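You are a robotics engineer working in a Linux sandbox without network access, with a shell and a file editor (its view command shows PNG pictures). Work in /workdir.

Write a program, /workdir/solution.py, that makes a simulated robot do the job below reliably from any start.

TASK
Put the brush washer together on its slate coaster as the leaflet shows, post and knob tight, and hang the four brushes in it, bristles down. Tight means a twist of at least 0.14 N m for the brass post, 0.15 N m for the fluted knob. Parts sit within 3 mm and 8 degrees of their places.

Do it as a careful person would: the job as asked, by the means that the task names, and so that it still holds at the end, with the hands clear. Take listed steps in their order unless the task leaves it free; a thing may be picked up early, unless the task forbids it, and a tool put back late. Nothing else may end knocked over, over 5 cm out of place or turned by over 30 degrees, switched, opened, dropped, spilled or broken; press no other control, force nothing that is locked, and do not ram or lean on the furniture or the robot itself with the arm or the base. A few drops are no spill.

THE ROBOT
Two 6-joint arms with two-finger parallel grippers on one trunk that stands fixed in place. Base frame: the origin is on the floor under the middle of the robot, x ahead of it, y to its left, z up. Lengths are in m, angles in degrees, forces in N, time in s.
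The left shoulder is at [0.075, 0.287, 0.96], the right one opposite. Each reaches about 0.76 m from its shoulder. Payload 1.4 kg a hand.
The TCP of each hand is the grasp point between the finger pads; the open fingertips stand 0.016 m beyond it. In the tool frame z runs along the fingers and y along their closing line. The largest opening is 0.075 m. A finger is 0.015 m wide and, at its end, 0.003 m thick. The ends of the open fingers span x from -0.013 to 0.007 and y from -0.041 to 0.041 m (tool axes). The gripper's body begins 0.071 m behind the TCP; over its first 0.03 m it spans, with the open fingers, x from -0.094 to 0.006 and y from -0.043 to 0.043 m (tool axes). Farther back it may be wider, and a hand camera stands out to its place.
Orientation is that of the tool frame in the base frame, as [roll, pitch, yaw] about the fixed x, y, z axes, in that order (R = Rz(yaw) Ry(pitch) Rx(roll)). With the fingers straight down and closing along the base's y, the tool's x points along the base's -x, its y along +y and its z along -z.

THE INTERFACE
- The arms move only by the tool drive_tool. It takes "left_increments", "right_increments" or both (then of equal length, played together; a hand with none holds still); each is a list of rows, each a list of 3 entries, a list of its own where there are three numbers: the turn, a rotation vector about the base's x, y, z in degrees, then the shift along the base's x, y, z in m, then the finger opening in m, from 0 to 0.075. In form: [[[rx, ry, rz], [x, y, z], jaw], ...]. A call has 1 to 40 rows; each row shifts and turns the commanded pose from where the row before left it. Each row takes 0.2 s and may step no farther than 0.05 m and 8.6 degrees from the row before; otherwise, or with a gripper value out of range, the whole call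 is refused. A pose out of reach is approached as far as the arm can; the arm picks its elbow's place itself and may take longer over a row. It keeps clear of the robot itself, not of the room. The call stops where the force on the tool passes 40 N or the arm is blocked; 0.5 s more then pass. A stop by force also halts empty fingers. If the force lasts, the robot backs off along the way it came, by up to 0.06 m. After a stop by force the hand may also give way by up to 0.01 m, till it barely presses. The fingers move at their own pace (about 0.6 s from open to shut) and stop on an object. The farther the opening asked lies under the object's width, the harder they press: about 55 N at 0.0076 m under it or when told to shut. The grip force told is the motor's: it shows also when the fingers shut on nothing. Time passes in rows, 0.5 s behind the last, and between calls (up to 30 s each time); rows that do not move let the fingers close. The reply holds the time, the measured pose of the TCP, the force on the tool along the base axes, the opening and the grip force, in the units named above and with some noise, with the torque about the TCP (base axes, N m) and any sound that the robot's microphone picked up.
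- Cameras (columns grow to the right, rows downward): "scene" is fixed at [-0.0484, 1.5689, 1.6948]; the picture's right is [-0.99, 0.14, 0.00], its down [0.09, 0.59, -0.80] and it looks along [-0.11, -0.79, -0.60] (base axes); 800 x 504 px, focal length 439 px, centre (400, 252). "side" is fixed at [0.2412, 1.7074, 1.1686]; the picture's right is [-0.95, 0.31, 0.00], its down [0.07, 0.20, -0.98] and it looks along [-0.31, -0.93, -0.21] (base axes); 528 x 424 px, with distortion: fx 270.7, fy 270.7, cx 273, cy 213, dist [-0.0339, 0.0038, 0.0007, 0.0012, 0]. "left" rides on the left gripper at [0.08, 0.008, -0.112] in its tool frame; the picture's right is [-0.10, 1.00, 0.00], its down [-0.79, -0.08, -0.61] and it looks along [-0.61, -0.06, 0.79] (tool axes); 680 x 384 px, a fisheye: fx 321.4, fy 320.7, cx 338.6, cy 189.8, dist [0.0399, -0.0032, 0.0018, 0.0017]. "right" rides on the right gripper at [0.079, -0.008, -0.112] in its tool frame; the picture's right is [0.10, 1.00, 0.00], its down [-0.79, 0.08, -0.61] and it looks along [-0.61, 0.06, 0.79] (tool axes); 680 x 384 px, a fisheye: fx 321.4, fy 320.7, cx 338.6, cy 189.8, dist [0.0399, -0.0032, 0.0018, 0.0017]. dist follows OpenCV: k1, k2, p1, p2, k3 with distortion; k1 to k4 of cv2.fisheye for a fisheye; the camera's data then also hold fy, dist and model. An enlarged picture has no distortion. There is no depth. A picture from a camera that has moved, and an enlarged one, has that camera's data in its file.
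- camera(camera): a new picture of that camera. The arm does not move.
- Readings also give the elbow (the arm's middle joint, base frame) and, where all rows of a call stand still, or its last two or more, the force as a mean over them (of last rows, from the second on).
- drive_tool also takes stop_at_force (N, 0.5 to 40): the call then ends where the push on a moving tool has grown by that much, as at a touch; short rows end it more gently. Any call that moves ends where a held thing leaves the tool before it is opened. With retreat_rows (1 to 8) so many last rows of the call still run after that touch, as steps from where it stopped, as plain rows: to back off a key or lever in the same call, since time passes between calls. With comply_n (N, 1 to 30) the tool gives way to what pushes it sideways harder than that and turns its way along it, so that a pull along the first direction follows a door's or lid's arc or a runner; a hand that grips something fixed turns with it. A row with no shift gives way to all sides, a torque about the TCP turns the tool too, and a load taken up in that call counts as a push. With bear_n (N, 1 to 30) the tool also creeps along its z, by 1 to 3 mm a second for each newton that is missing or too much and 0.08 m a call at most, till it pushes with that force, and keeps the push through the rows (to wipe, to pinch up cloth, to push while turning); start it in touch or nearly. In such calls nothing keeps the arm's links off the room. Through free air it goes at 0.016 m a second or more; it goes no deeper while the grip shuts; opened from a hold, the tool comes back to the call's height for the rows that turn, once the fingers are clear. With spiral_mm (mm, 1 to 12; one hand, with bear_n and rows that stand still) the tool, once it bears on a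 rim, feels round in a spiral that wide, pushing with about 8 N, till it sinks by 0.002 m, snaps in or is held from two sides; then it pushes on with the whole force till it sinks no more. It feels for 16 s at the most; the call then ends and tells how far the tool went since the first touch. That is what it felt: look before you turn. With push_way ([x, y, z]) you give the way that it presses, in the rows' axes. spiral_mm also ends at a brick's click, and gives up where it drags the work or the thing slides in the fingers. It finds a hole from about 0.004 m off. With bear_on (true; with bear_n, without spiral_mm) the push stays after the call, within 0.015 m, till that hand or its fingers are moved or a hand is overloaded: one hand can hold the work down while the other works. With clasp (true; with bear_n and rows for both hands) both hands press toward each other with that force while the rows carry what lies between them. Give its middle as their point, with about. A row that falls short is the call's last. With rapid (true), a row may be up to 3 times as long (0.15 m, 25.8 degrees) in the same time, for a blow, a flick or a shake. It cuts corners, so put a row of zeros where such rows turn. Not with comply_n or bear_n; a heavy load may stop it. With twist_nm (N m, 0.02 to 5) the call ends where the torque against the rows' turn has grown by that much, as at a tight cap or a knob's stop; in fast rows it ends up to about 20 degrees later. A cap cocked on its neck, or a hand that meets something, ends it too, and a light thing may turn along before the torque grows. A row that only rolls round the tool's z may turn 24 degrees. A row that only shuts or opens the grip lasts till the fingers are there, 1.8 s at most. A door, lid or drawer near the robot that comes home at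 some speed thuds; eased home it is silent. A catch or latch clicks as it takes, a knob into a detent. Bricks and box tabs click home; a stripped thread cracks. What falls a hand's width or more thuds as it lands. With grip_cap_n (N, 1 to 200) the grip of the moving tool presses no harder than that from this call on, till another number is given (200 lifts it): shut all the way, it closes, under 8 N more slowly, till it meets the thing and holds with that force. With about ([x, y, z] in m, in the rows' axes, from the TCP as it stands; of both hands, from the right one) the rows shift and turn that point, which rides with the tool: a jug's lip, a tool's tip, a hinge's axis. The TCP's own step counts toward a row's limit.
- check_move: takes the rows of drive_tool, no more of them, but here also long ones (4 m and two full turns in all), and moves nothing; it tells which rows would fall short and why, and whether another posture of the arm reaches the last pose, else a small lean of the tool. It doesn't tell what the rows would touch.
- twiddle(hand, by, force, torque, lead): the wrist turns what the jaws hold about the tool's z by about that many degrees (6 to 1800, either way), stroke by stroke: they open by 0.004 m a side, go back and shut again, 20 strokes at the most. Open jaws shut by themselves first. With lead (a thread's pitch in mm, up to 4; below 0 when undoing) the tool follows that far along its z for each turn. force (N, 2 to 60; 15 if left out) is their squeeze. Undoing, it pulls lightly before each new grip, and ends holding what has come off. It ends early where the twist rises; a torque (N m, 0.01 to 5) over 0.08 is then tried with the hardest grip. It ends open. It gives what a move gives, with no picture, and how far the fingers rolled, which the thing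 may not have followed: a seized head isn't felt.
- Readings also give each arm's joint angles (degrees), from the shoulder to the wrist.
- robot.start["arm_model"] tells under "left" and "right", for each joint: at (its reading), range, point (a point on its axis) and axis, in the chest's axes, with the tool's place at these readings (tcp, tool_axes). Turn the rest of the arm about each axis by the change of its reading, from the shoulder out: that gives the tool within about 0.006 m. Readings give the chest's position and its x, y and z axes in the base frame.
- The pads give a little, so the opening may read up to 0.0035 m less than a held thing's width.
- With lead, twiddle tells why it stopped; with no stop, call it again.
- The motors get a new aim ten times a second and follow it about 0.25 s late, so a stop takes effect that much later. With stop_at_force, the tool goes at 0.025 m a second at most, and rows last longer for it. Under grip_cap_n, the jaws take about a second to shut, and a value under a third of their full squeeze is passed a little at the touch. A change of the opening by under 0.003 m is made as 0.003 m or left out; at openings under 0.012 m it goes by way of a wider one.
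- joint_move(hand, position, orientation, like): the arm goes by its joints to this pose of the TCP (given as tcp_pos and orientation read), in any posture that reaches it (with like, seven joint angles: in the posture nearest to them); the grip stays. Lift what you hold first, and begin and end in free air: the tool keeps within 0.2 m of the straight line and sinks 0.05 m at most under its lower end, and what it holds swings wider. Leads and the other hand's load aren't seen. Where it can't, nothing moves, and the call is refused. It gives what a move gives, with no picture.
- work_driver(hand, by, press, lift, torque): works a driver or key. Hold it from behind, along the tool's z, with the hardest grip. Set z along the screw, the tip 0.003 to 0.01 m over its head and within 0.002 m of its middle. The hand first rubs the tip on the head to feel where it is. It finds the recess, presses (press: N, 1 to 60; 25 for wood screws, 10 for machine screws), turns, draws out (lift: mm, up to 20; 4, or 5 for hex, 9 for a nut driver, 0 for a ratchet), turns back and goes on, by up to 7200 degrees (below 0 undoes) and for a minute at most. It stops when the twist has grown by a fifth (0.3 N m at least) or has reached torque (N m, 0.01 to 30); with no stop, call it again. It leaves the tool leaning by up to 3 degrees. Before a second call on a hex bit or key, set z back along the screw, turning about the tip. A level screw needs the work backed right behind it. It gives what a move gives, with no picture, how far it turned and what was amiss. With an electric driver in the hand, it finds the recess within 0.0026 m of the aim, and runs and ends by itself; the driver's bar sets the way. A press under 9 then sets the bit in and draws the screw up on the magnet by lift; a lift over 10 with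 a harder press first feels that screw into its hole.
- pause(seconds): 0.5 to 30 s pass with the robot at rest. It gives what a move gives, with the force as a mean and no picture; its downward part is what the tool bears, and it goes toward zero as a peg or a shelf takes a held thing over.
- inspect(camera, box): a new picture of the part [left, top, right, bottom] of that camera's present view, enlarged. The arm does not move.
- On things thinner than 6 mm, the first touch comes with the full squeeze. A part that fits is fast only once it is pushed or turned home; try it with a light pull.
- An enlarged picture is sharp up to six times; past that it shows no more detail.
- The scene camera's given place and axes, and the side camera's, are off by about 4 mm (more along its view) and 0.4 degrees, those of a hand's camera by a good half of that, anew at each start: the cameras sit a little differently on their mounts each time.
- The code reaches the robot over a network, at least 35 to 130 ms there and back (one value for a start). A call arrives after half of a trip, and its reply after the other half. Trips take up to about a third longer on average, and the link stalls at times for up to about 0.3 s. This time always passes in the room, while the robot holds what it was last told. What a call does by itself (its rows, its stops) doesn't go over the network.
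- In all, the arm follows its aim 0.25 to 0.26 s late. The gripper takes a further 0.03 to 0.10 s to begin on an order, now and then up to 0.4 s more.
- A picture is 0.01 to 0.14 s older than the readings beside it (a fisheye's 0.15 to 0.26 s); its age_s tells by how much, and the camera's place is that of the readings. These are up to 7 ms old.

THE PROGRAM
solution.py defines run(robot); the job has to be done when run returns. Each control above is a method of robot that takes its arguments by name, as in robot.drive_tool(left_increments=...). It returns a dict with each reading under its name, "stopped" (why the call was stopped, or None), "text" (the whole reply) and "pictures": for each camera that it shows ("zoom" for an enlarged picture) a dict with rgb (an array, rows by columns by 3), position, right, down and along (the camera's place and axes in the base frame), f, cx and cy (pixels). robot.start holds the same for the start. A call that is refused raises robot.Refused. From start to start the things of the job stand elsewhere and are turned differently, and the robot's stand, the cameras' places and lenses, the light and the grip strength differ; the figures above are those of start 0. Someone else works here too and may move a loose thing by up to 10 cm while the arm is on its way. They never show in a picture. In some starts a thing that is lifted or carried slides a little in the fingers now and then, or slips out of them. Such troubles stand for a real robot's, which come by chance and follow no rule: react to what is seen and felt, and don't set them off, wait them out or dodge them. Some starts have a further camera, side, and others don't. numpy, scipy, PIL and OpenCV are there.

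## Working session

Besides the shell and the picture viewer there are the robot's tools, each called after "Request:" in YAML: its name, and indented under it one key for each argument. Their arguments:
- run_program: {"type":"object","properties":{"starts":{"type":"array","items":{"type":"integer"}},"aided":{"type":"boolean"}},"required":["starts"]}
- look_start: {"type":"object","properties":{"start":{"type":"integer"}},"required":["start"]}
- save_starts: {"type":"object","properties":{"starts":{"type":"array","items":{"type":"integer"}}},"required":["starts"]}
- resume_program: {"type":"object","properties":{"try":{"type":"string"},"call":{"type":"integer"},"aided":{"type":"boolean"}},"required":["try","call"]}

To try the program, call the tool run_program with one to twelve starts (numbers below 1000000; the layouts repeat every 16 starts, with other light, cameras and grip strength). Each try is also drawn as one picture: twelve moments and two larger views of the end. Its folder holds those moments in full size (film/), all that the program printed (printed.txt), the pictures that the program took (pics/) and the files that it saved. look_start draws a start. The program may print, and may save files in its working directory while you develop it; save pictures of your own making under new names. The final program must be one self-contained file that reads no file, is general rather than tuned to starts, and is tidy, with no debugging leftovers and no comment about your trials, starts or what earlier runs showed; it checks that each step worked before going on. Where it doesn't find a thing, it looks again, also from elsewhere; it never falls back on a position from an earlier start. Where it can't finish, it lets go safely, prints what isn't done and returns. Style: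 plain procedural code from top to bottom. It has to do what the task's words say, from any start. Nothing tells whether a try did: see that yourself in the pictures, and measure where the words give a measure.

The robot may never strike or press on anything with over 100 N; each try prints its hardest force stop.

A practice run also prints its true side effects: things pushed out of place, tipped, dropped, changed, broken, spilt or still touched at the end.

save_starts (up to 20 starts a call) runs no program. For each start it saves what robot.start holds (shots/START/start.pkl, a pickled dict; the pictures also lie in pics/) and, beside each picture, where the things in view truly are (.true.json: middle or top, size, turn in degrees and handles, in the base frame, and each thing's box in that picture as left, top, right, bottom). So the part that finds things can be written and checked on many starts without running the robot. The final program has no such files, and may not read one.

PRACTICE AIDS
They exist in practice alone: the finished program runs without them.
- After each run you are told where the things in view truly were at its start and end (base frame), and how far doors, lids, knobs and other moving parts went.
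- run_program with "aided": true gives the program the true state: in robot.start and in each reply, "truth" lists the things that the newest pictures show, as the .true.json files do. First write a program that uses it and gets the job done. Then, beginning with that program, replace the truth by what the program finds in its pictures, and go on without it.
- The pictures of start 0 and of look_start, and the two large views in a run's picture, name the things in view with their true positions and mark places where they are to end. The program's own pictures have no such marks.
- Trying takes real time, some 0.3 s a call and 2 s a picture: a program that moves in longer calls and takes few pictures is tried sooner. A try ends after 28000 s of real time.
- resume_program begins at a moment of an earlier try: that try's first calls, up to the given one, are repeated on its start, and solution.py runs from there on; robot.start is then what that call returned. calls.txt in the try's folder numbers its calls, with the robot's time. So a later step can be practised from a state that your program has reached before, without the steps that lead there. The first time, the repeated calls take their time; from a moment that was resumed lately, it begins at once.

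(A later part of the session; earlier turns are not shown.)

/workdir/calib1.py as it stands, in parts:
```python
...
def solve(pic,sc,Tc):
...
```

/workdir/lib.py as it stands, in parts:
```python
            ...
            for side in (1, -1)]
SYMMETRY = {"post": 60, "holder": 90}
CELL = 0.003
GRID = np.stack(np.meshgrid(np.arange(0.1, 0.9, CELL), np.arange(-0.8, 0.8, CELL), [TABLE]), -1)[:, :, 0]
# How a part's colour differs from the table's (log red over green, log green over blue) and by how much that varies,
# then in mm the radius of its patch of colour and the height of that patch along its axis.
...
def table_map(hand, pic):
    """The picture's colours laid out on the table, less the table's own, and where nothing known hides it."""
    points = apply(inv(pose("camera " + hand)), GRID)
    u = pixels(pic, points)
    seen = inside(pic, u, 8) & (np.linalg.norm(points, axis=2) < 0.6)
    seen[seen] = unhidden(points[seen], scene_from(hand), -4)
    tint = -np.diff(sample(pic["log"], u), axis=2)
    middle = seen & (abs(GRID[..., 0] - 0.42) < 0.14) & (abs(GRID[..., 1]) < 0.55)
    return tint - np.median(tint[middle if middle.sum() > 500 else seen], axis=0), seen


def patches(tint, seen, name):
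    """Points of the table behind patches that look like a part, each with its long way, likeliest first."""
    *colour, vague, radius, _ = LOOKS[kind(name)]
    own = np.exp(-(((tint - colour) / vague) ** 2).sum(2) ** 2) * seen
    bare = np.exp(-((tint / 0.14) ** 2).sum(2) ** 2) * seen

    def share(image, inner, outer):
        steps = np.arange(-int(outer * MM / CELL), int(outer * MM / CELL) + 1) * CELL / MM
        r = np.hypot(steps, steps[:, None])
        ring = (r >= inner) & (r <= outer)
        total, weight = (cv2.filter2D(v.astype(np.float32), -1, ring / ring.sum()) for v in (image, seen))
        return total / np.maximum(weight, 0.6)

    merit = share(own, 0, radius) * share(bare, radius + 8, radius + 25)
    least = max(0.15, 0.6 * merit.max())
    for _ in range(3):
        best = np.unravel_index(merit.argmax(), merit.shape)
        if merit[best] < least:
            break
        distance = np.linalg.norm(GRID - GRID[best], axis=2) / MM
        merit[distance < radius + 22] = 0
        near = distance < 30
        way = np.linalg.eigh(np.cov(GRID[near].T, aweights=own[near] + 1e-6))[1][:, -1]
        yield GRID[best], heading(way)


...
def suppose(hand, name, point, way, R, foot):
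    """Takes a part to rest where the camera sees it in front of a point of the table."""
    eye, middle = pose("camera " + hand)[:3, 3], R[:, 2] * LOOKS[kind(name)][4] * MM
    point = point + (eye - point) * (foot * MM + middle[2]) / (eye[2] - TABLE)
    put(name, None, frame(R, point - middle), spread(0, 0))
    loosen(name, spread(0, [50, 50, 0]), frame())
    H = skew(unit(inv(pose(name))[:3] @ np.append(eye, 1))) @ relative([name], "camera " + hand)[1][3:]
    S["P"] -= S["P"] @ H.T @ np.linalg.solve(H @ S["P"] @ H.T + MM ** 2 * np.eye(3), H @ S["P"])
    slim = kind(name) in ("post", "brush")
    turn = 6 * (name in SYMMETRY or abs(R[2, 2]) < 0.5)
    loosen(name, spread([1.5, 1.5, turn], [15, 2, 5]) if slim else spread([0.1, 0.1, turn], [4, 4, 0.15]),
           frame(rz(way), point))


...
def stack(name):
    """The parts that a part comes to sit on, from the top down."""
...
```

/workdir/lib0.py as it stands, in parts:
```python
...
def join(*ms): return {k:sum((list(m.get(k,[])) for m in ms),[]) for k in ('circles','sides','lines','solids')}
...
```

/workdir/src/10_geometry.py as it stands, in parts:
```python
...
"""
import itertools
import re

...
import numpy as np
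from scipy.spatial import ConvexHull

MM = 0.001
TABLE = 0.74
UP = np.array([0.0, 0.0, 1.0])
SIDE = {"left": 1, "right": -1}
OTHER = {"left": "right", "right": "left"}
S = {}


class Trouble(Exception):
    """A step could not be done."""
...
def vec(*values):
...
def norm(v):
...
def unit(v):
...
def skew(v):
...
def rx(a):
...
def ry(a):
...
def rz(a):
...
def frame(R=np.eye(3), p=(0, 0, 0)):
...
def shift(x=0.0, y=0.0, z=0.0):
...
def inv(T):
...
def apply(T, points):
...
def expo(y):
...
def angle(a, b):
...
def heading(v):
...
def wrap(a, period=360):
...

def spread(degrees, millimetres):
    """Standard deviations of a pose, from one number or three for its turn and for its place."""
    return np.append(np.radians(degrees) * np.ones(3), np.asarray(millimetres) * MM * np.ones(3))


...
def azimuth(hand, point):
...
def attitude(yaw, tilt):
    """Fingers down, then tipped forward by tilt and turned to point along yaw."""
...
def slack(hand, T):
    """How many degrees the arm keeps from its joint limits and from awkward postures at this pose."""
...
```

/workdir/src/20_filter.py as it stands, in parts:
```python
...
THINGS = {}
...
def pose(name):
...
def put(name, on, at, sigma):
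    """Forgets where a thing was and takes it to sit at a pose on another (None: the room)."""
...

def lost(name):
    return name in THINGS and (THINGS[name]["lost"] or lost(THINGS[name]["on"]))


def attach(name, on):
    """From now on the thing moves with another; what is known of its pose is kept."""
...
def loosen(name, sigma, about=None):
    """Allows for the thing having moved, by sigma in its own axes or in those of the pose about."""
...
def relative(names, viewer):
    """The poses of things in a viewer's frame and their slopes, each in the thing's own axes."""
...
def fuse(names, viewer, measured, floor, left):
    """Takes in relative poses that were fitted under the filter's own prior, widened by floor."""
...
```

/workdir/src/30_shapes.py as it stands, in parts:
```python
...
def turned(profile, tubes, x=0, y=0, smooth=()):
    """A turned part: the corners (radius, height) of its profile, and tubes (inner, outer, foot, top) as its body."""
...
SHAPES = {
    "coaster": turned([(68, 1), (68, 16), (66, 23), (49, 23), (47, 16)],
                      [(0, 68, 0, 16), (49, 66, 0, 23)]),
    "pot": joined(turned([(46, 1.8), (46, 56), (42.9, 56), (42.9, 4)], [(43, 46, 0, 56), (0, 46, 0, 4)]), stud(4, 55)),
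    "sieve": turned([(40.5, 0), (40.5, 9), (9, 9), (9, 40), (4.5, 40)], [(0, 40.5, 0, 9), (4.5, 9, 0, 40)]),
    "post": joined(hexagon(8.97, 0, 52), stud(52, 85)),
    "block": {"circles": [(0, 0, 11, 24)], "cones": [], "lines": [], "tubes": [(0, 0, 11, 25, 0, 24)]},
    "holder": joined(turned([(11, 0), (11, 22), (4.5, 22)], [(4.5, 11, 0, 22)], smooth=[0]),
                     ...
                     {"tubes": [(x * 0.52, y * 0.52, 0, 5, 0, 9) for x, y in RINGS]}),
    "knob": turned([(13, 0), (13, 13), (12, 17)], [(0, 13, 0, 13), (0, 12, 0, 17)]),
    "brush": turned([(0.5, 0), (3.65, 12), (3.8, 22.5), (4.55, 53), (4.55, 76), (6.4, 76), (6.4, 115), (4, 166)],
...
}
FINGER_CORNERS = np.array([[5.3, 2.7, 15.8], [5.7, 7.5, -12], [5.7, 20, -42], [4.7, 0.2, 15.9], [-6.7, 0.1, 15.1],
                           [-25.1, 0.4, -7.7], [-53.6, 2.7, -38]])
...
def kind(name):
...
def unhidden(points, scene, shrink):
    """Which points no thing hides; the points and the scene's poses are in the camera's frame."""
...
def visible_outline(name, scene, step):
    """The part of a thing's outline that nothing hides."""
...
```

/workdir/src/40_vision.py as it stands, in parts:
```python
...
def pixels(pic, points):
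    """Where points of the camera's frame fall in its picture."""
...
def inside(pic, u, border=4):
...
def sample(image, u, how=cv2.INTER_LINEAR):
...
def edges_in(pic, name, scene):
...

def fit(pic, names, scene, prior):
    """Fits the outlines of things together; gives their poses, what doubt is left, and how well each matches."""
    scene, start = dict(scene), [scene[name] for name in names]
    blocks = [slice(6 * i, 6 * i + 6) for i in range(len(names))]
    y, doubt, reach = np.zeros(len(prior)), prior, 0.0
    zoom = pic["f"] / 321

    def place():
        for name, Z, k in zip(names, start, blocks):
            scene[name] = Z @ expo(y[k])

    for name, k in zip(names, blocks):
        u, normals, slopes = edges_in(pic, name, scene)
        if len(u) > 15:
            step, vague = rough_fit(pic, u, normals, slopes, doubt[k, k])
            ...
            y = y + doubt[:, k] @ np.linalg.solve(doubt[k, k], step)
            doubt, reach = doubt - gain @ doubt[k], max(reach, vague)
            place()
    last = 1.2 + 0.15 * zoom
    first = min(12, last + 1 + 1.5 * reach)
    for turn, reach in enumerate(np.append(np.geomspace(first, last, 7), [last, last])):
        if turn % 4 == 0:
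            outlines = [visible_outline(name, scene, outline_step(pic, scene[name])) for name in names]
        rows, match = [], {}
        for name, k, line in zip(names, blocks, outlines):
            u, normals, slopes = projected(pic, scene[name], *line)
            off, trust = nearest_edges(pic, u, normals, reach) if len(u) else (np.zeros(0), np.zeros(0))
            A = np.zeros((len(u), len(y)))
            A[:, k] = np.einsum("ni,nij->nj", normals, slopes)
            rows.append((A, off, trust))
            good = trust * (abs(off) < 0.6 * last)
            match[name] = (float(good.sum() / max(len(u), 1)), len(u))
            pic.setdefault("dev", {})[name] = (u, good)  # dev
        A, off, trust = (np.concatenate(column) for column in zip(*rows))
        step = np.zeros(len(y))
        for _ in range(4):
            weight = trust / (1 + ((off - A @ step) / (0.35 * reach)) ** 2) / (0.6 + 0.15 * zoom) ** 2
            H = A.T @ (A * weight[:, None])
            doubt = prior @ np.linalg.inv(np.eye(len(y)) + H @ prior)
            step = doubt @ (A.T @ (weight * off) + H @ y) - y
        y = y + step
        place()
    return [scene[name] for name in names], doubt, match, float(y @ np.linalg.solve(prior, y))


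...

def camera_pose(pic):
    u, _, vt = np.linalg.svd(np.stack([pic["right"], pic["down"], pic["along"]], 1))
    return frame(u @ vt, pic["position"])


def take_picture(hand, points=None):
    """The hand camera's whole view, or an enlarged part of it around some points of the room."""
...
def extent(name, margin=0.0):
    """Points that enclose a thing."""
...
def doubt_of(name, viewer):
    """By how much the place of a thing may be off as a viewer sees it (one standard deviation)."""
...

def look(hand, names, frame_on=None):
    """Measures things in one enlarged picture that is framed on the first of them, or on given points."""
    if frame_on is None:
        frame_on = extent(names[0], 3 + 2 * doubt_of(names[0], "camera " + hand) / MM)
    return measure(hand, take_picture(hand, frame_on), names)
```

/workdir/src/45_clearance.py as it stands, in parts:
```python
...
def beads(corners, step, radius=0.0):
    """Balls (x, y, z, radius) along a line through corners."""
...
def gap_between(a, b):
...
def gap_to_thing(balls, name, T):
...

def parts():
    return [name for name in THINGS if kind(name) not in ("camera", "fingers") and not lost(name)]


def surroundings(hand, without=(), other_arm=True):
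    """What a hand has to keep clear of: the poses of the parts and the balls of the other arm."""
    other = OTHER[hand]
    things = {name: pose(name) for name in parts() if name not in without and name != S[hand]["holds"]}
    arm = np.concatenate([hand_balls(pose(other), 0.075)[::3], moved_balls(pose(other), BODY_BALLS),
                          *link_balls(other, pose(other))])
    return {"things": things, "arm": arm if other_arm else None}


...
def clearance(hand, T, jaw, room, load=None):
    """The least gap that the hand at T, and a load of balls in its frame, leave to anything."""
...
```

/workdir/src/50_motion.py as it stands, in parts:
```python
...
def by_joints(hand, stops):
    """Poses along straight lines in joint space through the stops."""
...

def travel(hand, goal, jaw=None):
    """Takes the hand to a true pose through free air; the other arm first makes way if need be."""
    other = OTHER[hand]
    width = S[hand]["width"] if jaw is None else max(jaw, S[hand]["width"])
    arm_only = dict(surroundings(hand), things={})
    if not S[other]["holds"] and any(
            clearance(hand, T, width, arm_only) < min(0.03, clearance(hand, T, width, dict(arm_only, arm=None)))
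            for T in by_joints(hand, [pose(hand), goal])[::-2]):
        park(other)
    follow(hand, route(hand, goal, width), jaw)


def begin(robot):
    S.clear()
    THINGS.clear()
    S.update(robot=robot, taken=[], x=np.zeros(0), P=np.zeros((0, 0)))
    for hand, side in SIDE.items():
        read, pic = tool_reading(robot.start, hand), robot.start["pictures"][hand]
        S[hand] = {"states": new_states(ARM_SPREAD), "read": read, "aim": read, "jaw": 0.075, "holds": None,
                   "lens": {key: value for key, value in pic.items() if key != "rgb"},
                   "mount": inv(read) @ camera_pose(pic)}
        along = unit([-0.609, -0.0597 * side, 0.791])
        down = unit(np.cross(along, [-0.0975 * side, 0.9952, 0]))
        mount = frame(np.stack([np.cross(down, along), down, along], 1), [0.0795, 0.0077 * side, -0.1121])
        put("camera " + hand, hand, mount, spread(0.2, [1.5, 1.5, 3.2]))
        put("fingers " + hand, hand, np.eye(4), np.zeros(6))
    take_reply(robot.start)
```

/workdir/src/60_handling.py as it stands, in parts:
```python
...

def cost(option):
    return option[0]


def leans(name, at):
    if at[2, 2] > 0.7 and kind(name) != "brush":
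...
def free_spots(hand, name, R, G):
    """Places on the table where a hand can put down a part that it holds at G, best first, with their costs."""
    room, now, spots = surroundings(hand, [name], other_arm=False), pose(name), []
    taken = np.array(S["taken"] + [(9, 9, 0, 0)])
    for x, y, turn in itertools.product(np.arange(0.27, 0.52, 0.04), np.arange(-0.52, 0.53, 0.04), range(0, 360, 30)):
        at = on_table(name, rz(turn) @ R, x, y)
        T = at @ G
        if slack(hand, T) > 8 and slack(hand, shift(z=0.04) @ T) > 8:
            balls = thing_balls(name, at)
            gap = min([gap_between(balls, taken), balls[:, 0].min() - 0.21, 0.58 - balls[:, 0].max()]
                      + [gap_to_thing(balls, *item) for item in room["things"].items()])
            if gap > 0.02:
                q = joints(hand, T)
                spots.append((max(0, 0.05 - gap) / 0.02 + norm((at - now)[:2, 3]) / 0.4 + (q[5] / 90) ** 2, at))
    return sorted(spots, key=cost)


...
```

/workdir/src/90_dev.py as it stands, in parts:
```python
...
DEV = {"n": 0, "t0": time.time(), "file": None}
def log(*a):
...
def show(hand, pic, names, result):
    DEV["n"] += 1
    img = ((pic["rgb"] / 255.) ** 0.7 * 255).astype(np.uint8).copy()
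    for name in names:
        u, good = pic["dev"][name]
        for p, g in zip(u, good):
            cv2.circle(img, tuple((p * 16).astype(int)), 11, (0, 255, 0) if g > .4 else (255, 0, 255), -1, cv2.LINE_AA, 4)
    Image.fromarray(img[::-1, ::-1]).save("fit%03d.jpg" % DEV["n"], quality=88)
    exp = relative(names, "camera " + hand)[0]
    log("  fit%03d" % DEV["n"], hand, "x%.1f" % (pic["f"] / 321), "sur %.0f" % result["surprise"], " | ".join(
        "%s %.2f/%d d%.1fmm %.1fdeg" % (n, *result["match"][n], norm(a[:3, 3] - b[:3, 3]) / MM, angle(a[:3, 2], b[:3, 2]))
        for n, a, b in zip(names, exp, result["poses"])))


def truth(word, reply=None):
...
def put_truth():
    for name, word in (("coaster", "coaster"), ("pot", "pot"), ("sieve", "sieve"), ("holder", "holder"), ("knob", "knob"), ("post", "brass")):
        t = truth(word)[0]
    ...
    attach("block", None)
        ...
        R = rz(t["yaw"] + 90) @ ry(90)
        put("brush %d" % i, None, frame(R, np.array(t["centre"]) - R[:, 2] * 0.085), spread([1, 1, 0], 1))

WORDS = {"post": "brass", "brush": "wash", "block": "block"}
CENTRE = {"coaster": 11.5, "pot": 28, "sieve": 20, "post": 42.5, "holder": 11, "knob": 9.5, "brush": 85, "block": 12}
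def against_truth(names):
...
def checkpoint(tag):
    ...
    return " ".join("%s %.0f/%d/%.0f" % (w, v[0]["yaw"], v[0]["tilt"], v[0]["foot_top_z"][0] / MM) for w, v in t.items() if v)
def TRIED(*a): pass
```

```bash
cd /workdir && python3 - <<'E'
p='src/10_geometry.py'; s=open(p).read()
s=s.replace("import itertools\n","import copy\nimport itertools\n").replace("from scipy.spatial import ConvexHull","from scipy.linalg import block_diag\nfrom scipy.spatial import ConvexHull")
s=s.replace('''OTHER = {"left": "right", "right": "left"}
''','''OTHER = {"left": "right", "right": "left"}
BRUSHES = ["brush %d" % number for number in (1, 2, 3, 4)]
STEPS = ["pot", "sieve", "post", "holder", "knob"] + BRUSHES
''')
s=s.replace('''def spread(degrees''','''def cost(option):
    return option[0]


def spread(degrees''')
open(p,'w').write(s)

p='src/20_filter.py'; s=open(p).read()
s=s.replace('''def lost(name):
    return name in THINGS and (THINGS[name]["lost"] or lost(THINGS[name]["on"]))
''','''def known(name):
    """Whether the place of a thing, and of all that it rests on, is known."""
    return name is None or name in SIDE or name in THINGS and not THINGS[name]["lost"] and known(THINGS[name]["on"])


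def remembered():
    return copy.deepcopy((S["x"], S["P"], THINGS))


def recall(memory):
    S["x"], S["P"], things = copy.deepcopy(memory)
    THINGS.clear()
    THINGS.update(things)
''')
open(p,'w').write(s)

p='src/30_shapes.py'; s=open(p).read()
s=s.replace('''"knob": turned([(13, 0), (13, 13), (12, 17)], [(0, 13, 0, 13), (0, 12, 0, 17)]),''','''"knob": turned([(4, 0), (13, 0), (13, 13), (12, 17)], [(0, 13, 0, 13), (0, 12, 0, 17)]),''')
s=s.replace('''"block": {"circles": [(0, 0, 11, 24)], "cones": [], "lines": [], "tubes": [(0, 0, 11, 25, 0, 24)]},''','''"block": turned([], [(11, 25, 0, 24)]),''')
s=s.replace('''FINGER_CORNERS =''','''SYMMETRY = {"post": 60, "holder": 90}
FINGER_CORNERS =''',1)
open(p,'w').write(s)

p='src/40_vision.py'; s=open(p).read()
s=s.replace('''def fit(pic, names, scene, prior):
    """Fits the outlines of things together; gives their poses, what doubt is left, and how well each matches."""''','''def fit(pic, names, scene, prior, y):
    """Fits the outlines of things together, from a first guess y; gives their poses and how well each matches."""''')
s=s.replace('''    y, doubt, reach = np.zeros(len(prior)), prior, 0.0
    zoom = pic["f"] / 321
''','''    doubt, reach, zoom = prior * (0.15 if y.any() else 1), 0.0, pic["f"] / 321
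''')
s=s.replace('''            scene[name] = Z @ expo(y[k])

    for name, k in zip(names, blocks):
''','''            scene[name] = Z @ expo(y[k])

    place()
    for name, k in zip(names, blocks):
''')
s=s.replace('''            match[name] = (float(good.sum() / max(len(u), 1)), len(u))
            pic.setdefault("dev", {})[name] = (u, good)  # dev
''','''            match[name] = float(good.mean()) if len(u) > 25 else 0.0
            dev[name] = (u, good)  # dev
''')
s=s.replace('''        rows, match = [], {}
''','''        rows, match = [], {}
        dev = {}  # dev
''')
a=s.index("    return [scene[name] for name in names], doubt, match"); b=s.index("def camera_pose")
s=s[:a]+'''    surprise = float(y @ np.linalg.solve(prior, y))
    DEV["points"] = dev  # dev
    return {"poses": [scene[name] for name in names], "doubt": doubt, "match": match,
            "surprise": surprise, "dev": dev,  # dev
            "merit": sum(match.values()) - surprise / 200}


def scene_from(hand):
    view = inv(pose("camera " + hand))
    return {name: view @ pose(name) for name in THINGS if kind(name) != "camera" and known(name)}


def drawing_error(Z):
    """What a fit may be off by however sharp the picture: a little turn and shift, more along the view."""
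    sight = inv(Z)[:3, 3]
    floor = np.diag(spread(0.06, 0.04) ** 2)
    floor[3:, 3:] += np.outer(sight, sight) * 0.002 ** 2
    return floor


def best_fit(hand, pic, names, tries=6):
    """Fits things where the filter expects them and, till all match well, from other poses that it allows."""
    expected, G = relative(names, "camera " + hand)
    floor = block_diag(*map(drawing_error, expected))
    prior, scene, results = G @ S["P"] @ G.T + floor, scene_from(hand), []
    for attempt in range(tries):
        guess = np.linalg.cholesky(prior) @ np.random.default_rng(attempt).normal(size=len(prior)) * (attempt > 0)
        results.append(dict(fit(pic, names, scene, prior, guess), floor=floor))
        if min(results[-1]["match"].values()) > 0.72:
            break
    dump_case(hand, pic, names, results)  # dev
    return max(results, key=lambda result: result["merit"])


def in_view(hand, pic, name):
    return known(name) and len(edges_in(pic, name, scene_from(hand))[0]) > 25


def measure(hand, pic, names, tries=6):
    """Updates the filter with those of the things that the picture shows where they may be; gives their names."""
    names = [name for name in names if in_view(hand, pic, name)]
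    while names:
        result = best_fit(hand, pic, names, tries)
        show(hand, pic, names, result)  # dev
        worst = min(names, key=result["match"].get)
        if result["match"][worst] > 0.53:
            fuse(names, "camera " + hand, result["poses"], result["floor"], result["doubt"])
            against_truth(names)  # dev
            break
        names.remove(worst)
    return names


def measure_turn(hand, pic, name):
    """Finds how a part of known place is turned about its axis; tells whether it was seen."""
    def merit(turn):
        THINGS[name]["at"] = at @ frame(rz(turn))
        return best_fit(hand, pic, [name], 1)["merit"] if in_view(hand, pic, name) else 0

    loosen(name, spread([0, 0, 5], 0))
    at = THINGS[name]["at"]
    merit(max(wrap(np.arange(0, SYMMETRY[name], 10), SYMMETRY[name]), key=merit))
    return bool(measure(hand, pic, [name]))


'''+s[b:]
a=s.index("def look(hand")
s=s[:a]+'''def close_up(hand, name):
    return take_picture(hand, extent(name, 3 + 2 * doubt_of(name, "camera " + hand) / MM))


def look(hand, name):
    """Measures a thing in an enlarged picture; tells whether it was seen."""
    return bool(measure(hand, close_up(hand, name), [name]))
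'''
open(p,'w').write(s)

p='src/45_clearance.py'; s=open(p).read()
s=s.replace('''def parts():
    return [name for name in THINGS if kind(name) not in ("camera", "fingers") and not lost(name)]


''','')
s=s.replace('''    things = {name: pose(name) for name in parts() if name not in without and name != S[hand]["holds"]}
''','''    things = {name: pose(name) for name, thing in THINGS.items() if kind(name) in SHAPES
              and (name == "coaster" or not thing["lost"]) and name not in (*without, S[hand]["holds"])}
''')
open(p,'w').write(s)

p='src/50_motion.py'; s=open(p).read()
s=s.replace('''S.update(robot=robot, taken=[], x=np.zeros(0), P=np.zeros((0, 0)))''','''S.update(robot=robot, x=np.zeros(0), P=np.zeros((0, 0)), bare=0)''')
s=s.replace('''    if not S[other]["holds"] and any(
            clearance(hand, T, width, arm_only) < min(0.03, clearance(hand, T, width, dict(arm_only, arm=None)))
            for T in by_joints(hand, [pose(hand), goal])[::-2]):
''','''    if may_park and any(
            clearance(hand, T, width, arm_only) < min(0.03, clearance(hand, T, width, dict(arm_only, arm=None)))
            for T in by_joints(hand, [pose(hand), goal])[::-2]):
''').replace("def travel(hand, goal, jaw=None):","def travel(hand, goal, jaw=None, may_park=True):")
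open(p,'w').write(s)

p='src/60_handling.py'; s=open(p).read()
s=s.replace('''def cost(option):
    return option[0]


''','')
s=s.replace('''    taken = np.array(S["taken"] + [(9, 9, 0, 0)])
''','''    bare = cv2.distanceTransform((S["bare"] > 0).astype(np.uint8), cv2.DIST_L2, 3) * CELL
''')
s=s.replace('''            gap = min([gap_between(balls, taken), balls[:, 0].min() - 0.21, 0.58 - balls[:, 0].max()]
                      + [gap_to_thing(balls, *item) for item in room["things"].items()])
''','''            gap = min([sample(bare, (balls[None, :, :2] - GRID[0, 0, :2]) / CELL).min()]
                      + [gap_to_thing(balls, *item) for item in room["things"].items()])
''')
open(p,'w').write(s)
E
cat > src/55_finding.py <<'E'


# ---------------------------------------------------------------- finding things

LOOKOUTS = [vec(x, y * side, TABLE) for x, y in ((0.42, 0.1), (0.42, 0.4), (0.27, 0.1), (0.56, 0.2), (0.27, 0.4),
                                                 (0.54, 0.45)) for side in (1, -1)]
CELL = 0.003
GRID = np.stack(np.meshgrid(np.arange(0.1, 0.9, CELL), np.arange(-0.8, 0.8, CELL), [TABLE]), -1)[:, :, 0]
# How a part's colour differs from the table's (log red over green, log green over blue) and by how much that varies,
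# then in mm the radius of its patch of colour and the height of that patch along its axis.
LOOKS = {"coaster": (-0.17, -0.22, 0.13, 66, 20), "pot": (-0.15, -0.22, 0.15, 48, 50),
         "sieve": (-0.12, -0.2, 0.13, 38, 9), "holder": (0.73, -0.13, 0.3, 32, 8), "post": (0.22, 0.78, 0.3, 16, 45),
         "brush": (-0.44, -0.64, 0.3, 12, 116), "knob": (-0.1, -0.21, 0.13, 14, 10)}


def views(hand, point, slant):
    """Poses over the near part of the table from which a hand's camera sees a point over the fingertips, best first."""
    room, options = surroundings(hand), []
    tilts = slant + vec(-30, -15, 0, 15)
    for turn, tilt, distance in itertools.product(range(-90, 91, 15), tilts, (0.26, 0.32, 0.38, 0.46)):
        R = attitude(azimuth(hand, point) + turn, tilt)
        eye = point - distance * R @ ry(-22)[:, 2]
        T = frame(R, eye - R @ THINGS["camera " + hand]["at"][:3, 3])
        if T[2, 3] > 0.9 and T[0, 3] < 0.52 and slack(hand, T) > 6 and clearance(hand, T, 0.075, room) > 0.03:
            blocked = max(0, 0.04 - gap_between(beads([eye, point], 0.02), room["arm"]))
            options.append((distance / 0.1 + blocked / 0.008 + (turn / 60) ** 2 + ((tilt - slant) / 20) ** 2, T))
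    return sorted(options, key=cost)


def watch(point, slant):
    """Points the camera of a free hand at a point; gives that hand, or None."""
    for hand in sorted(SIDE, key=lambda side: -SIDE[side] * point[1]):
        for _, T in [] if S[hand]["holds"] else views(hand, point, slant)[:1]:
            travel(hand, T, 0.075)
            return hand


def likeness(tint, colour, vague):
    return np.exp(-(((tint - colour) / vague) ** 2).sum(2) ** 2)


def table_map(hand, pic):
    """The picture's colours laid out on the table, less the table's own, and where nothing known hides it."""
    points = apply(inv(pose("camera " + hand)), GRID)
    u = pixels(pic, points)
    seen = inside(pic, u, 8) & (np.linalg.norm(points, axis=2) < 0.6)
    seen[seen] = unhidden(points[seen], scene_from(hand), -4)
    tint = -np.diff(sample(pic["log"], u), axis=2)
    middle = seen & (abs(GRID[..., 0] - 0.42) < 0.14) & (abs(GRID[..., 1]) < 0.55)
    return tint - np.median(tint[middle] if middle.sum() > 500 else tint.reshape(-1, 2), axis=0), seen


def patches(tint, seen, name):
    """Points of the table behind patches that look like a part, each with its long way, likeliest first."""
    def share(image, inner, outer):
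        steps = np.arange(-int(outer * MM / CELL), int(outer * MM / CELL) + 1) * CELL / MM
        r = np.hypot(steps, steps[:, None])
        ring = (r >= inner) & (r <= outer)
        total, weight = (cv2.filter2D(v.astype(np.float32), -1, ring / ring.sum()) for v in (image, seen))
        return total / np.maximum(weight, 0.6)

    *colour, vague, radius, _ = LOOKS[kind(name)]
    own = likeness(tint, colour, vague) * seen + 1e-9
    merit = share(own, 0, radius) * share(likeness(tint, 0, 0.14) * seen, radius + 8, radius + 25)
    least = max(0.15, 0.6 * merit.max())
    for _ in range(4):
        point = GRID[np.unravel_index(merit.argmax(), merit.shape)]
        if merit.max() < least:
            break
        near = np.linalg.norm(GRID - point, axis=2) < radius * MM + 0.018
        way = heading(np.linalg.eigh(np.cov(GRID[near].T, aweights=own[near]))[1][:, -1])
        if kind(name) in ("post", "brush"):
            near = (abs((GRID - point) @ rz(way)) < [0.08, 0.018, 1]).all(2)
            point = np.average(GRID[near], 0, own[near])
        merit[near] = 0
        yield point, way


def rests(name, way):
    """The ways in which a part may stand or lie: how it is turned, the height of its foot in mm, and how unlikely."""
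    upright = [rz(turn) for turn in range(0, SYMMETRY.get(name, 1), 15)]
    lying = [rz(way + turn) @ ry(90) for turn in (0, 180)]
    if name == "post":
        return [(R, 5, 0) for R in upright] + [(R @ rz(30), 8, 0.05) for R in lying]
    if name == "knob":
        return [(np.eye(3), 0, 0), (rx(180), 17, 0.08)] + [(rz(turn) @ ry(90), 13, 0.08) for turn in range(0, 360, 30)]
    return [(R, 15, 0) for R in lying] if kind(name) == "brush" else [(R, 0, 0) for R in upright]


def suppose(hand, name, point, way, R, foot):
    """Takes a part to rest where the camera sees it in front of a point of the table."""
    eye, middle = pose("camera " + hand)[:3, 3], R[:, 2] * LOOKS[kind(name)][4] * MM
    point = point + (eye - point) * (foot * MM + middle[2]) / (eye[2] - TABLE)
    put(name, None, frame(R, point - middle), spread(0, 0))
    loosen(name, spread(0, [50, 50, 0]), frame())
    across = skew(unit(apply(inv(pose(name)), eye))) @ relative([name], "camera " + hand)[1][3:]
    S["P"] -= S["P"] @ across.T @ np.linalg.solve(across @ S["P"] @ across.T + MM ** 2 * np.eye(3), across @ S["P"])
    turn = 6 * (name in SYMMETRY or abs(R[2, 2]) < 0.5)
    slim = kind(name) in ("post", "brush")
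    loosen(name, spread([1.5, 1.5, turn], [10, 2, 5]) if slim else spread([0.1, 0.1, turn], [4, 4, 0.15]),
           frame(rz(way), point))
    if name == "post" and R[2, 2] > 0.5:
        put("block", name, shift(z=-0.006), spread(0, 0))
        attach("block", None)


def discover(hand, pic, name):
    """Looks all over a picture for a part whose place isn't known, and tries each likely patch in a close-up."""
    def merit(rest, picture):
        recall(before)
        suppose(hand, name, point, way, *rest[:2])
        scene = scene_from(hand)
        shown, whole = (len(visible_outline(name, things, 2)[0]) for things in (scene, {name: scene[name]}))
        if shown < 0.55 * whole and name != "coaster" or not in_view(hand, picture, name):
            return 0
        return best_fit(hand, picture, [name], 1)["merit"] - rest[2]

    before = remembered()
    for point, way in patches(*table_map(hand, pic), name):
        if merit(max(rests(name, way), key=lambda rest: merit(rest, pic)), pic) > 0.33:
            zoom = close_up(hand, name)
            merit(max(rests(name, way), key=lambda rest: merit(rest, zoom)), zoom)
            if min(best_fit(hand, zoom, [name])["match"].values()) > 0.62 and measure(hand, zoom, [name]):
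                log("found", name, pose(name)[:3, 3] / MM, pose(name)[:3, 2])  # dev
                return
            show(hand, zoom, [name], best_fit(hand, zoom, [name]))  # dev
    recall(before)


def search(names, first=()):
    """Looks from one place after another, always at the points first, till all these parts are found."""
    for count, (slant, point) in enumerate(itertools.product((0, 25, 45), [*first, *LOOKOUTS])):
        if count >= len(first) and all(map(known, names)):
            return
        hand = watch(point, slant)
        if hand:
            pic = take_picture(hand)
            measure(hand, pic, ["fingers " + hand], 1)
            measure(hand, pic, [name for name in ["coaster"] + STEPS if known(name) and not THINGS[name]["on"]], 1)
            tint, seen = table_map(hand, pic)
            S["bare"] = S["bare"] + seen * (likeness(tint, 0, 0.2) - 0.5)
            for name in names:
                if not known(name):
                    discover(hand, pic, name)
    raise Trouble("could not find the " + ", the ".join(name for name in names if not known(name)))


def survey():
    """Measures each camera against its own fingers, and finds all parts."""
    for hand in [watch(point, 0) for point in LOOKOUTS[:2]]:
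        measure(hand, take_picture(hand), ["fingers " + hand])
        measure(hand, take_picture(hand, apply(pose(hand), [(0, 0.045, 0.01), (0, -0.045, 0.01)])), ["fingers " + hand])
    search(["coaster", "pot", "sieve", "holder", "post", *BRUSHES, "knob"], LOOKOUTS[:4])
E
python3 - <<'E'
p='/workdir/src/90_dev.py'; s=open(p).read()
s=s.replace('''        u, good = pic["dev"][name]''','''        u, good = result["dev"][name]''')
s=s.replace('''(n, *result["match"][n], norm''','''(n, result["match"][n], len(result["dev"][n][0]), norm''')
s=s.replace('put("brush %d" % i,','put(BRUSHES[i],')
s=s.replace("def TRIED(*a): pass\n",'''

def dump_case(hand, pic, names, results):
    if len(results) > 1 and pic["f"] > 400:
        DEV["case"] = DEV.get("case", 0) + 1
        log("  case%03d" % DEV["case"], names, ["/".join("%.2f" % v for v in r["match"].values()) + " s%.0f" % r["surprise"] for r in results])
        if DEV["case"] < 60:
            state = {k: v for k, v in S.items() if k not in ("robot", "reply", "bare")}
            pickle.dump((state, THINGS, hand, {k: v for k, v in pic.items() if k not in ("log", "field")}, names, DEV.get("truth")), open("case%03d.pkl" % DEV["case"], "wb"))
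''')
open(p,'w').write(s)
E
cat > dev/x5.py <<'E'
def run(robot):
    begin(robot)
    try:
        survey()
    except Trouble as e:
        print("TROUBLE", e)
    out = []
    for n in ["coaster"] + STEPS:
        if known(n):
            c = apply(pose(n), [0, 0, CENTRE[kind(n)] * MM])
            t = min(truth(WORDS.get(kind(n), kind(n))), key=lambda t: norm(c - t["centre"]))
            out.append("%s %s/%.0f" % (n[:4], np.round((c - t["centre"]) / MM).astype(int), angle(pose(n)[:3, 2], UP)))
    log("RESULT", " ".join(out))
    checkpoint("survey")
E
python3 build.py dev/x5.py; df -h /workdir | tail -1
```

```text
/dev/vda        252G  3.1G   79G   4% /
```

Request:
run_program:
  starts: [0,1,3,4,5,6,9,11,14,15]
  aided: true

```text
start 0: the program ran to its end; ended at 38 s after 27 calls; force stops 0; side effects: none; picture: runs/024_start0/film.png
truly, at the start (base frame, m): slate coaster middle [0.388, -0.022, 0.751], turned 1.0 degrees; steel rinsing pot middle [0.593, -0.163, 0.768], turned -94.0 degrees; sieve plate middle [0.557, -0.002, 0.76], turned 24.0 degrees; brush holder middle [0.438, 0.276, 0.751], turned 58.0 degrees; wash brush middle [0.487, -0.272, 0.76], turned -97.0 degrees; wash brush middle [0.482, -0.316, 0.76], turned -97.0 degrees; wash brush middle [0.476, -0.36, 0.76], turned -97.0 degrees; wash brush middle [0.47, -0.403, 0.76], turned -97.0 degrees; brass post middle [0.599, 0.276, 0.788], turned -87.0 degrees; fluted knob middle [0.489, -0.187, 0.749], turned -84.0 degrees; brush rest middle [0.479, -0.338, 0.751], turned -7.0 degrees
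truly, at the end (base frame, m): slate coaster middle [0.388, -0.022, 0.751], turned 1.0 degrees; steel rinsing pot middle [0.593, -0.163, 0.768], turned -94.0 degrees; sieve plate middle [0.557, -0.002, 0.76], turned 24.0 degrees; brush holder middle [0.438, 0.276, 0.751], turned 58.0 degrees; wash brush middle [0.487, -0.272, 0.76], turned -97.0 degrees; wash brush middle [0.482, -0.316, 0.76], turned -97.0 degrees; wash brush middle [0.476, -0.36, 0.76], turned -97.0 degrees; wash brush middle [0.47, -0.403, 0.76], turned -97.0 degrees; brass post middle [0.599, 0.276, 0.788], turned -87.0 degrees; fluted knob middle [0.489, -0.187, 0.749], turned -84.0 degrees; brush rest middle [0.479, -0.338, 0.751], turned -7.0 degrees; post block middle [0.599, 0.276, 0.752], turned -87.0 degrees

start 1: the program ran to its end; ended at 68 s after 43 calls; force stops 0; side effects: none; picture: runs/024_start1/film.png
truly, at the start (base frame, m): slate coaster middle [0.323, 0.071, 0.751], turned 25.0 degrees; steel rinsing pot middle [0.283, 0.27, 0.768], turned 178.0 degrees; sieve plate middle [0.54, 0.122, 0.76], turned 137.0 degrees; brush holder middle [0.369, 0.433, 0.751], turned -172.0 degrees; wash brush middle [0.422, -0.112, 0.76], turned -85.0 degrees; wash brush middle [0.426, -0.156, 0.76], turned -85.0 degrees; wash brush middle [0.429, -0.2, 0.76], turned -85.0 degrees; wash brush middle [0.433, -0.244, 0.76], turned -85.0 degrees; brass post middle [0.466, 0.339, 0.788], turned -52.0 degrees; fluted knob middle [0.579, -0.057, 0.749], turned -153.0 degrees; post block middle [0.466, 0.339, 0.752], turned -52.0 degrees; brush rest middle [0.427, -0.178, 0.751], turned 5.0 degrees
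truly, at the end (base frame, m): slate coaster middle [0.323, 0.071, 0.751], turned 25.0 degrees; steel rinsing pot middle [0.283, 0.27, 0.768], turned 178.0 degrees; sieve plate middle [0.54, 0.122, 0.76], turned 137.0 degrees; brush holder middle [0.369, 0.433, 0.751], turned -172.0 degrees; wash brush middle [0.422, -0.112, 0.76], turned -85.0 degrees; wash brush middle [0.426, -0.156, 0.76], turned -85.0 degrees; wash brush middle [0.429, -0.2, 0.76], turned -85.0 degrees; wash brush middle [0.433, -0.244, 0.76], turned -85.0 degrees; brass post middle [0.466, 0.339, 0.788], turned -52.0 degrees; fluted knob middle [0.579, -0.057, 0.749], turned -153.0 degrees; brush rest middle [0.427, -0.178, 0.751], turned 5.0 degrees; post block middle [0.466, 0.339, 0.752], turned -52.0 degrees

start 3: the program ran to its end; ended at 70 s after 47 calls; force stops 0; side effects: none; picture: runs/024_start3/film.png
truly, at the start (base frame, m): slate coaster middle [0.238, 0.044, 0.751], turned 83.0 degrees; steel rinsing pot middle [0.227, 0.236, 0.768], turned 118.0 degrees; sieve plate middle [0.467, 0.116, 0.76], turned 8.0 degrees; brush holder middle [0.441, 0.516, 0.751], turned 179.0 degrees; wash brush middle [0.433, -0.179, 0.76], turned -97.0 degrees; wash brush middle [0.427, -0.222, 0.76], turned -97.0 degrees; wash brush middle [0.422, -0.266, 0.76], turned -97.0 degrees; wash brush middle [0.417, -0.31, 0.76], turned -97.0 degrees; brass post middle [0.34, 0.284, 0.788], turned -90.0 degrees; fluted knob middle [0.401, -0.049, 0.749], turned -168.0 degrees; post block middle [0.34, 0.284, 0.752], turned -90.0 degrees; brush rest middle [0.425, -0.244, 0.751], turned -7.0 degrees
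truly, at the end (base frame, m): slate coaster middle [0.238, 0.044, 0.751], turned 83.0 degrees; steel rinsing pot middle [0.227, 0.236, 0.768], turned 118.0 degrees; sieve plate middle [0.467, 0.116, 0.76], turned 8.0 degrees; brush holder middle [0.441, 0.516, 0.751], turned 179.0 degrees; wash brush middle [0.433, -0.179, 0.76], turned -97.0 degrees; wash brush middle [0.427, -0.222, 0.76], turned -97.0 degrees; wash brush middle [0.422, -0.266, 0.76], turned -97.0 degrees; wash brush middle [0.417, -0.31, 0.76], turned -97.0 degrees; brass post middle [0.34, 0.284, 0.788], turned -90.0 degrees; fluted knob middle [0.401, -0.049, 0.749], turned -168.0 degrees; brush rest middle [0.425, -0.244, 0.751], turned -7.0 degrees; post block middle [0.34, 0.284, 0.752], turned -90.0 degrees

start 4: the program ran to its end; ended at 31 s after 24 calls; force stops 0; side effects: none; picture: runs/024_start4/film.png
truly, at the start (base frame, m): slate coaster middle [0.385, 0.06, 0.751], turned -43.0 degrees; steel rinsing pot middle [0.331, 0.241, 0.768], turned 101.0 degrees; sieve plate middle [0.472, 0.268, 0.76], turned 76.0 degrees; brush holder middle [0.361, 0.384, 0.751], turned 165.0 degrees; wash brush middle [0.554, -0.111, 0.76], turned -92.0 degrees; wash brush middle [0.552, -0.154, 0.76], turned -92.0 degrees; wash brush middle [0.55, -0.198, 0.76], turned -92.0 degrees; wash brush middle [0.548, -0.242, 0.76], turned -92.0 degrees; brass post middle [0.522, 0.371, 0.788], turned -130.0 degrees; fluted knob middle [0.601, -0.001, 0.749], turned 171.0 degrees; post block middle [0.522, 0.371, 0.752], turned -130.0 degrees; brush rest middle [0.551, -0.176, 0.751], turned -2.0 degrees
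truly, at the end (base frame, m): slate coaster middle [0.385, 0.06, 0.751], turned -43.0 degrees; steel rinsing pot middle [0.331, 0.241, 0.768], turned 101.0 degrees; sieve plate middle [0.472, 0.268, 0.76], turned 76.0 degrees; brush holder middle [0.361, 0.384, 0.751], turned 165.0 degrees; wash brush middle [0.554, -0.111, 0.76], turned -92.0 degrees; wash brush middle [0.552, -0.154, 0.76], turned -92.0 degrees; wash brush middle [0.55, -0.198, 0.76], turned -92.0 degrees; wash brush middle [0.548, -0.242, 0.76], turned -92.0 degrees; brass post middle [0.522, 0.371, 0.788], turned -130.0 degrees; fluted knob middle [0.601, -0.001, 0.749], turned 171.0 degrees; post block middle [0.522, 0.371, 0.752], turned -130.0 degrees; brush rest middle [0.551, -0.176, 0.751], turned -2.0 degrees; leaflet middle [0.717, 0.271, 0.873], turned -91.0 degrees

start 5: the program ran to its end; ended at 29 s after 24 calls; force stops 0; side effects: none; picture: runs/024_start5/film.png
truly, at the start (base frame, m): slate coaster middle [0.384, 0.067, 0.751], turned -92.0 degrees; steel rinsing pot middle [0.309, 0.235, 0.768], turned 4.0 degrees; sieve plate middle [0.512, 0.232, 0.76], turned -8.0 degrees; brush holder middle [0.455, 0.458, 0.751], turned -123.0 degrees; wash brush middle [0.378, -0.152, 0.76], turned -122.0 degrees; wash brush middle [0.355, -0.189, 0.76], turned -122.0 degrees; wash brush middle [0.332, -0.227, 0.76], turned -122.0 degrees; wash brush middle [0.309, -0.264, 0.76], turned -122.0 degrees; brass post middle [0.51, 0.36, 0.788], turned -90.0 degrees; fluted knob middle [0.52, -0.063, 0.749], turned -55.0 degrees; brush rest middle [0.343, -0.208, 0.751], turned -32.0 degrees; post block middle [0.51, 0.36, 0.752], turned -90.0 degrees
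truly, at the end (base frame, m): slate coaster middle [0.384, 0.067, 0.751], turned -92.0 degrees; steel rinsing pot middle [0.309, 0.235, 0.768], turned 4.0 degrees; sieve plate middle [0.512, 0.232, 0.76], turned -8.0 degrees; brush holder middle [0.455, 0.458, 0.751], turned -123.0 degrees; wash brush middle [0.378, -0.152, 0.76], turned -122.0 degrees; wash brush middle [0.355, -0.189, 0.76], turned -122.0 degrees; wash brush middle [0.332, -0.227, 0.76], turned -122.0 degrees; wash brush middle [0.309, -0.264, 0.76], turned -122.0 degrees; brass post middle [0.51, 0.36, 0.788], turned -90.0 degrees; fluted knob middle [0.52, -0.063, 0.749], turned -55.0 degrees; post block middle [0.51, 0.36, 0.752], turned -90.0 degrees; brush rest middle [0.343, -0.208, 0.751], turned -32.0 degrees; leaflet middle [0.766, 0.253, 0.873], turned -86.0 degrees

start 6: the program ran to its end; ended at 32 s after 24 calls; force stops 0; side effects: none; picture: runs/024_start6/film.png
truly, at the start (base frame, m): slate coaster middle [0.47, -0.202, 0.751], turned -4.0 degrees; steel rinsing pot middle [0.277, -0.153, 0.768], turned -99.0 degrees; sieve plate middle [0.407, 0.01, 0.76], turned -104.0 degrees; brush holder middle [0.288, 0.088, 0.751], turned -81.0 degrees; wash brush middle [0.432, -0.369, 0.76], turned -87.0 degrees; wash brush middle [0.434, -0.413, 0.76], turned -87.0 degrees; wash brush middle [0.436, -0.457, 0.76], turned -87.0 degrees; wash brush middle [0.438, -0.501, 0.76], turned -87.0 degrees; brass post middle [0.558, 0.105, 0.788], turned -87.0 degrees; fluted knob middle [0.313, -0.326, 0.749], turned 98.0 degrees; brush rest middle [0.435, -0.435, 0.751], turned 3.0 degrees; post block middle [0.558, 0.105, 0.752], turned -87.0 degrees
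truly, at the end (base frame, m): slate coaster middle [0.47, -0.202, 0.751], turned -4.0 degrees; steel rinsing pot middle [0.277, -0.153, 0.768], turned -99.0 degrees; sieve plate middle [0.407, 0.01, 0.76], turned -104.0 degrees; brush holder middle [0.288, 0.088, 0.751], turned -81.0 degrees; wash brush middle [0.432, -0.369, 0.76], turned -87.0 degrees; wash brush middle [0.434, -0.413, 0.76], turned -87.0 degrees; wash brush middle [0.436, -0.457, 0.76], turned -87.0 degrees; wash brush middle [0.438, -0.501, 0.76], turned -87.0 degrees; brass post middle [0.558, 0.105, 0.788], turned -87.0 degrees; fluted knob middle [0.313, -0.326, 0.749], turned 98.0 degrees; brush rest middle [0.435, -0.435, 0.751], turned 3.0 degrees; post block middle [0.558, 0.105, 0.752], turned -87.0 degrees

start 9: the program ran to its end; ended at 46 s after 32 calls; force stops 0; side effects: none; picture: runs/024_start9/film.png
truly, at the start (base frame, m): slate coaster middle [0.446, 0.059, 0.751], turned 129.0 degrees; steel rinsing pot middle [0.361, 0.238, 0.768], turned 49.0 degrees; sieve plate middle [0.612, 0.12, 0.76], turned 94.0 degrees; brush holder middle [0.455, 0.469, 0.751], turned -110.0 degrees; wash brush middle [0.418, -0.212, 0.76], turned -65.0 degrees; wash brush middle [0.436, -0.252, 0.76], turned -65.0 degrees; wash brush middle [0.455, -0.292, 0.76], turned -65.0 degrees; wash brush middle [0.473, -0.332, 0.76], turned -65.0 degrees; brass post middle [0.484, 0.354, 0.788], turned -105.0 degrees; fluted knob middle [0.638, -0.052, 0.749], turned -134.0 degrees; post block middle [0.484, 0.354, 0.752], turned -105.0 degrees; brush rest middle [0.446, -0.272, 0.751], turned 25.0 degrees
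truly, at the end (base frame, m): slate coaster middle [0.446, 0.059, 0.751], turned 129.0 degrees; steel rinsing pot middle [0.361, 0.238, 0.768], turned 49.0 degrees; sieve plate middle [0.612, 0.12, 0.76], turned 94.0 degrees; brush holder middle [0.455, 0.469, 0.751], turned -110.0 degrees; wash brush middle [0.418, -0.212, 0.76], turned -65.0 degrees; wash brush middle [0.436, -0.252, 0.76], turned -65.0 degrees; wash brush middle [0.455, -0.292, 0.76], turned -65.0 degrees; wash brush middle [0.473, -0.332, 0.76], turned -65.0 degrees; brass post middle [0.484, 0.354, 0.788], turned -105.0 degrees; fluted knob middle [0.638, -0.052, 0.749], turned -134.0 degrees; post block middle [0.484, 0.354, 0.752], turned -105.0 degrees; brush rest middle [0.446, -0.272, 0.751], turned 25.0 degrees

start 11: the program ran to its end; ended at 81 s after 47 calls; force stops 0; side effects: none; picture: runs/024_start11/film.png
truly, at the start (base frame, m): slate coaster middle [0.392, -0.021, 0.751], turned -168.0 degrees; steel rinsing pot middle [0.224, 0.271, 0.768], turned 71.0 degrees; sieve plate middle [0.399, 0.2, 0.76], turned -89.0 degrees; brush holder middle [0.416, 0.463, 0.751], turned 37.0 degrees; wash brush middle [0.422, -0.223, 0.76], turned -105.0 degrees; wash brush middle [0.411, -0.266, 0.76], turned -105.0 degrees; wash brush middle [0.399, -0.308, 0.76], turned -105.0 degrees; wash brush middle [0.388, -0.351, 0.76], turned -105.0 degrees; brass post middle [0.513, 0.256, 0.788], turned -115.0 degrees; fluted knob middle [0.312, 0.115, 0.749], turned 156.0 degrees; brush rest middle [0.405, -0.287, 0.751], turned -15.0 degrees; post block middle [0.513, 0.256, 0.752], turned -115.0 degrees; leaflet middle [0.682, 0.293, 0.873], turned -87.0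 degrees
truly, at the end (base frame, m): slate coaster middle [0.392, -0.021, 0.751], turned -168.0 degrees; steel rinsing pot middle [0.224, 0.271, 0.768], turned 71.0 degrees; sieve plate middle [0.399, 0.2, 0.76], turned -89.0 degrees; brush holder middle [0.416, 0.463, 0.751], turned 37.0 degrees; wash brush middle [0.422, -0.223, 0.76], turned -105.0 degrees; wash brush middle [0.411, -0.266, 0.76], turned -105.0 degrees; wash brush middle [0.399, -0.308, 0.76], turned -105.0 degrees; wash brush middle [0.388, -0.351, 0.76], turned -105.0 degrees; brass post middle [0.513, 0.256, 0.788], turned -115.0 degrees; fluted knob middle [0.312, 0.115, 0.749], turned 156.0 degrees; brush rest middle [0.405, -0.287, 0.751], turned -15.0 degrees; post block middle [0.513, 0.256, 0.752], turned -115.0 degrees

start 14: the program ran to its end; ended at 38 s after 26 calls; force stops 0; side effects: none; picture: runs/024_start14/film.png
truly, at the start (base frame, m): slate coaster middle [0.475, 0.067, 0.751], turned 7.0 degrees; steel rinsing pot middle [0.331, 0.259, 0.768], turned 78.0 degrees; sieve plate middle [0.56, 0.258, 0.76], turned -155.0 degrees; brush holder middle [0.39, 0.461, 0.751], turned 112.0 degrees; wash brush middle [0.487, -0.151, 0.76], turned -69.0 degrees; wash brush middle [0.503, -0.192, 0.76], turned -69.0 degrees; wash brush middle [0.519, -0.233, 0.76], turned -69.0 degrees; wash brush middle [0.535, -0.274, 0.76], turned -69.0 degrees; brass post middle [0.416, 0.361, 0.788], turned -98.0 degrees; fluted knob middle [0.422, -0.068, 0.749], turned 49.0 degrees; post block middle [0.416, 0.361, 0.752], turned -98.0 degrees; brush rest middle [0.511, -0.213, 0.751], turned 21.0 degrees; leaflet middle [0.753, 0.294, 0.873], turned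 -83.0 degrees
truly, at the end (base frame, m): slate coaster middle [0.475, 0.067, 0.751], turned 7.0 degrees; steel rinsing pot middle [0.331, 0.259, 0.768], turned 78.0 degrees; sieve plate middle [0.56, 0.258, 0.76], turned -155.0 degrees; brush holder middle [0.39, 0.461, 0.751], turned 112.0 degrees; wash brush middle [0.487, -0.151, 0.76], turned -69.0 degrees; wash brush middle [0.503, -0.192, 0.76], turned -69.0 degrees; wash brush middle [0.519, -0.233, 0.76], turned -69.0 degrees; wash brush middle [0.535, -0.274, 0.76], turned -69.0 degrees; brass post middle [0.416, 0.361, 0.788], turned -98.0 degrees; fluted knob middle [0.422, -0.068, 0.749], turned 49.0 degrees; post block middle [0.416, 0.361, 0.752], turned -98.0 degrees; brush rest middle [0.511, -0.213, 0.751], turned 21.0 degrees; leaflet middle [0.753, 0.294, 0.873], turned -83.0 degrees

start 15: the program ran to its end; ended at 70 s after 43 calls; force stops 0; side effects: none; picture: runs/024_start15/film.png
truly, at the start (base frame, m): slate coaster middle [0.425, 0.005, 0.751], turned -106.0 degrees; steel rinsing pot middle [0.228, 0.175, 0.768], turned -58.0 degrees; sieve plate middle [0.378, 0.208, 0.76], turned -12.0 degrees; brush holder middle [0.212, 0.33, 0.751], turned -174.0 degrees; wash brush middle [0.449, -0.187, 0.76], turned -114.0 degrees; wash brush middle [0.431, -0.227, 0.76], turned -114.0 degrees; wash brush middle [0.413, -0.268, 0.76], turned -114.0 degrees; wash brush middle [0.395, -0.308, 0.76], turned -114.0 degrees; brass post middle [0.331, 0.32, 0.788], turned -115.0 degrees; fluted knob middle [0.254, 0.021, 0.749], turned -88.0 degrees; brush rest middle [0.422, -0.248, 0.751], turned -24.0 degrees; post block middle [0.331, 0.32, 0.752],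 turned -115.0 degrees; leaflet middle [0.652, 0.227, 0.873], turned -85.0 degrees
truly, at the end (base frame, m): slate coaster middle [0.425, 0.005, 0.751], turned -106.0 degrees; steel rinsing pot middle [0.228, 0.175, 0.768], turned -58.0 degrees; sieve plate middle [0.378, 0.208, 0.76], turned -12.0 degrees; brush holder middle [0.212, 0.33, 0.751], turned -174.0 degrees; wash brush middle [0.449, -0.187, 0.76], turned -114.0 degrees; wash brush middle [0.431, -0.227, 0.76], turned -114.0 degrees; wash brush middle [0.413, -0.268, 0.76], turned -114.0 degrees; wash brush middle [0.395, -0.308, 0.76], turned -114.0 degrees; brass post middle [0.331, 0.32, 0.788], turned -115.0 degrees; fluted knob middle [0.254, 0.021, 0.749], turned -88.0 degrees; brush rest middle [0.422, -0.248, 0.751], turned -24.0 degrees; post block middle [0.331, 0.32, 0.752], turned -115.0 degrees; leaflet middle [0.652, 0.227, 0.873], turned -85.0 degrees
```

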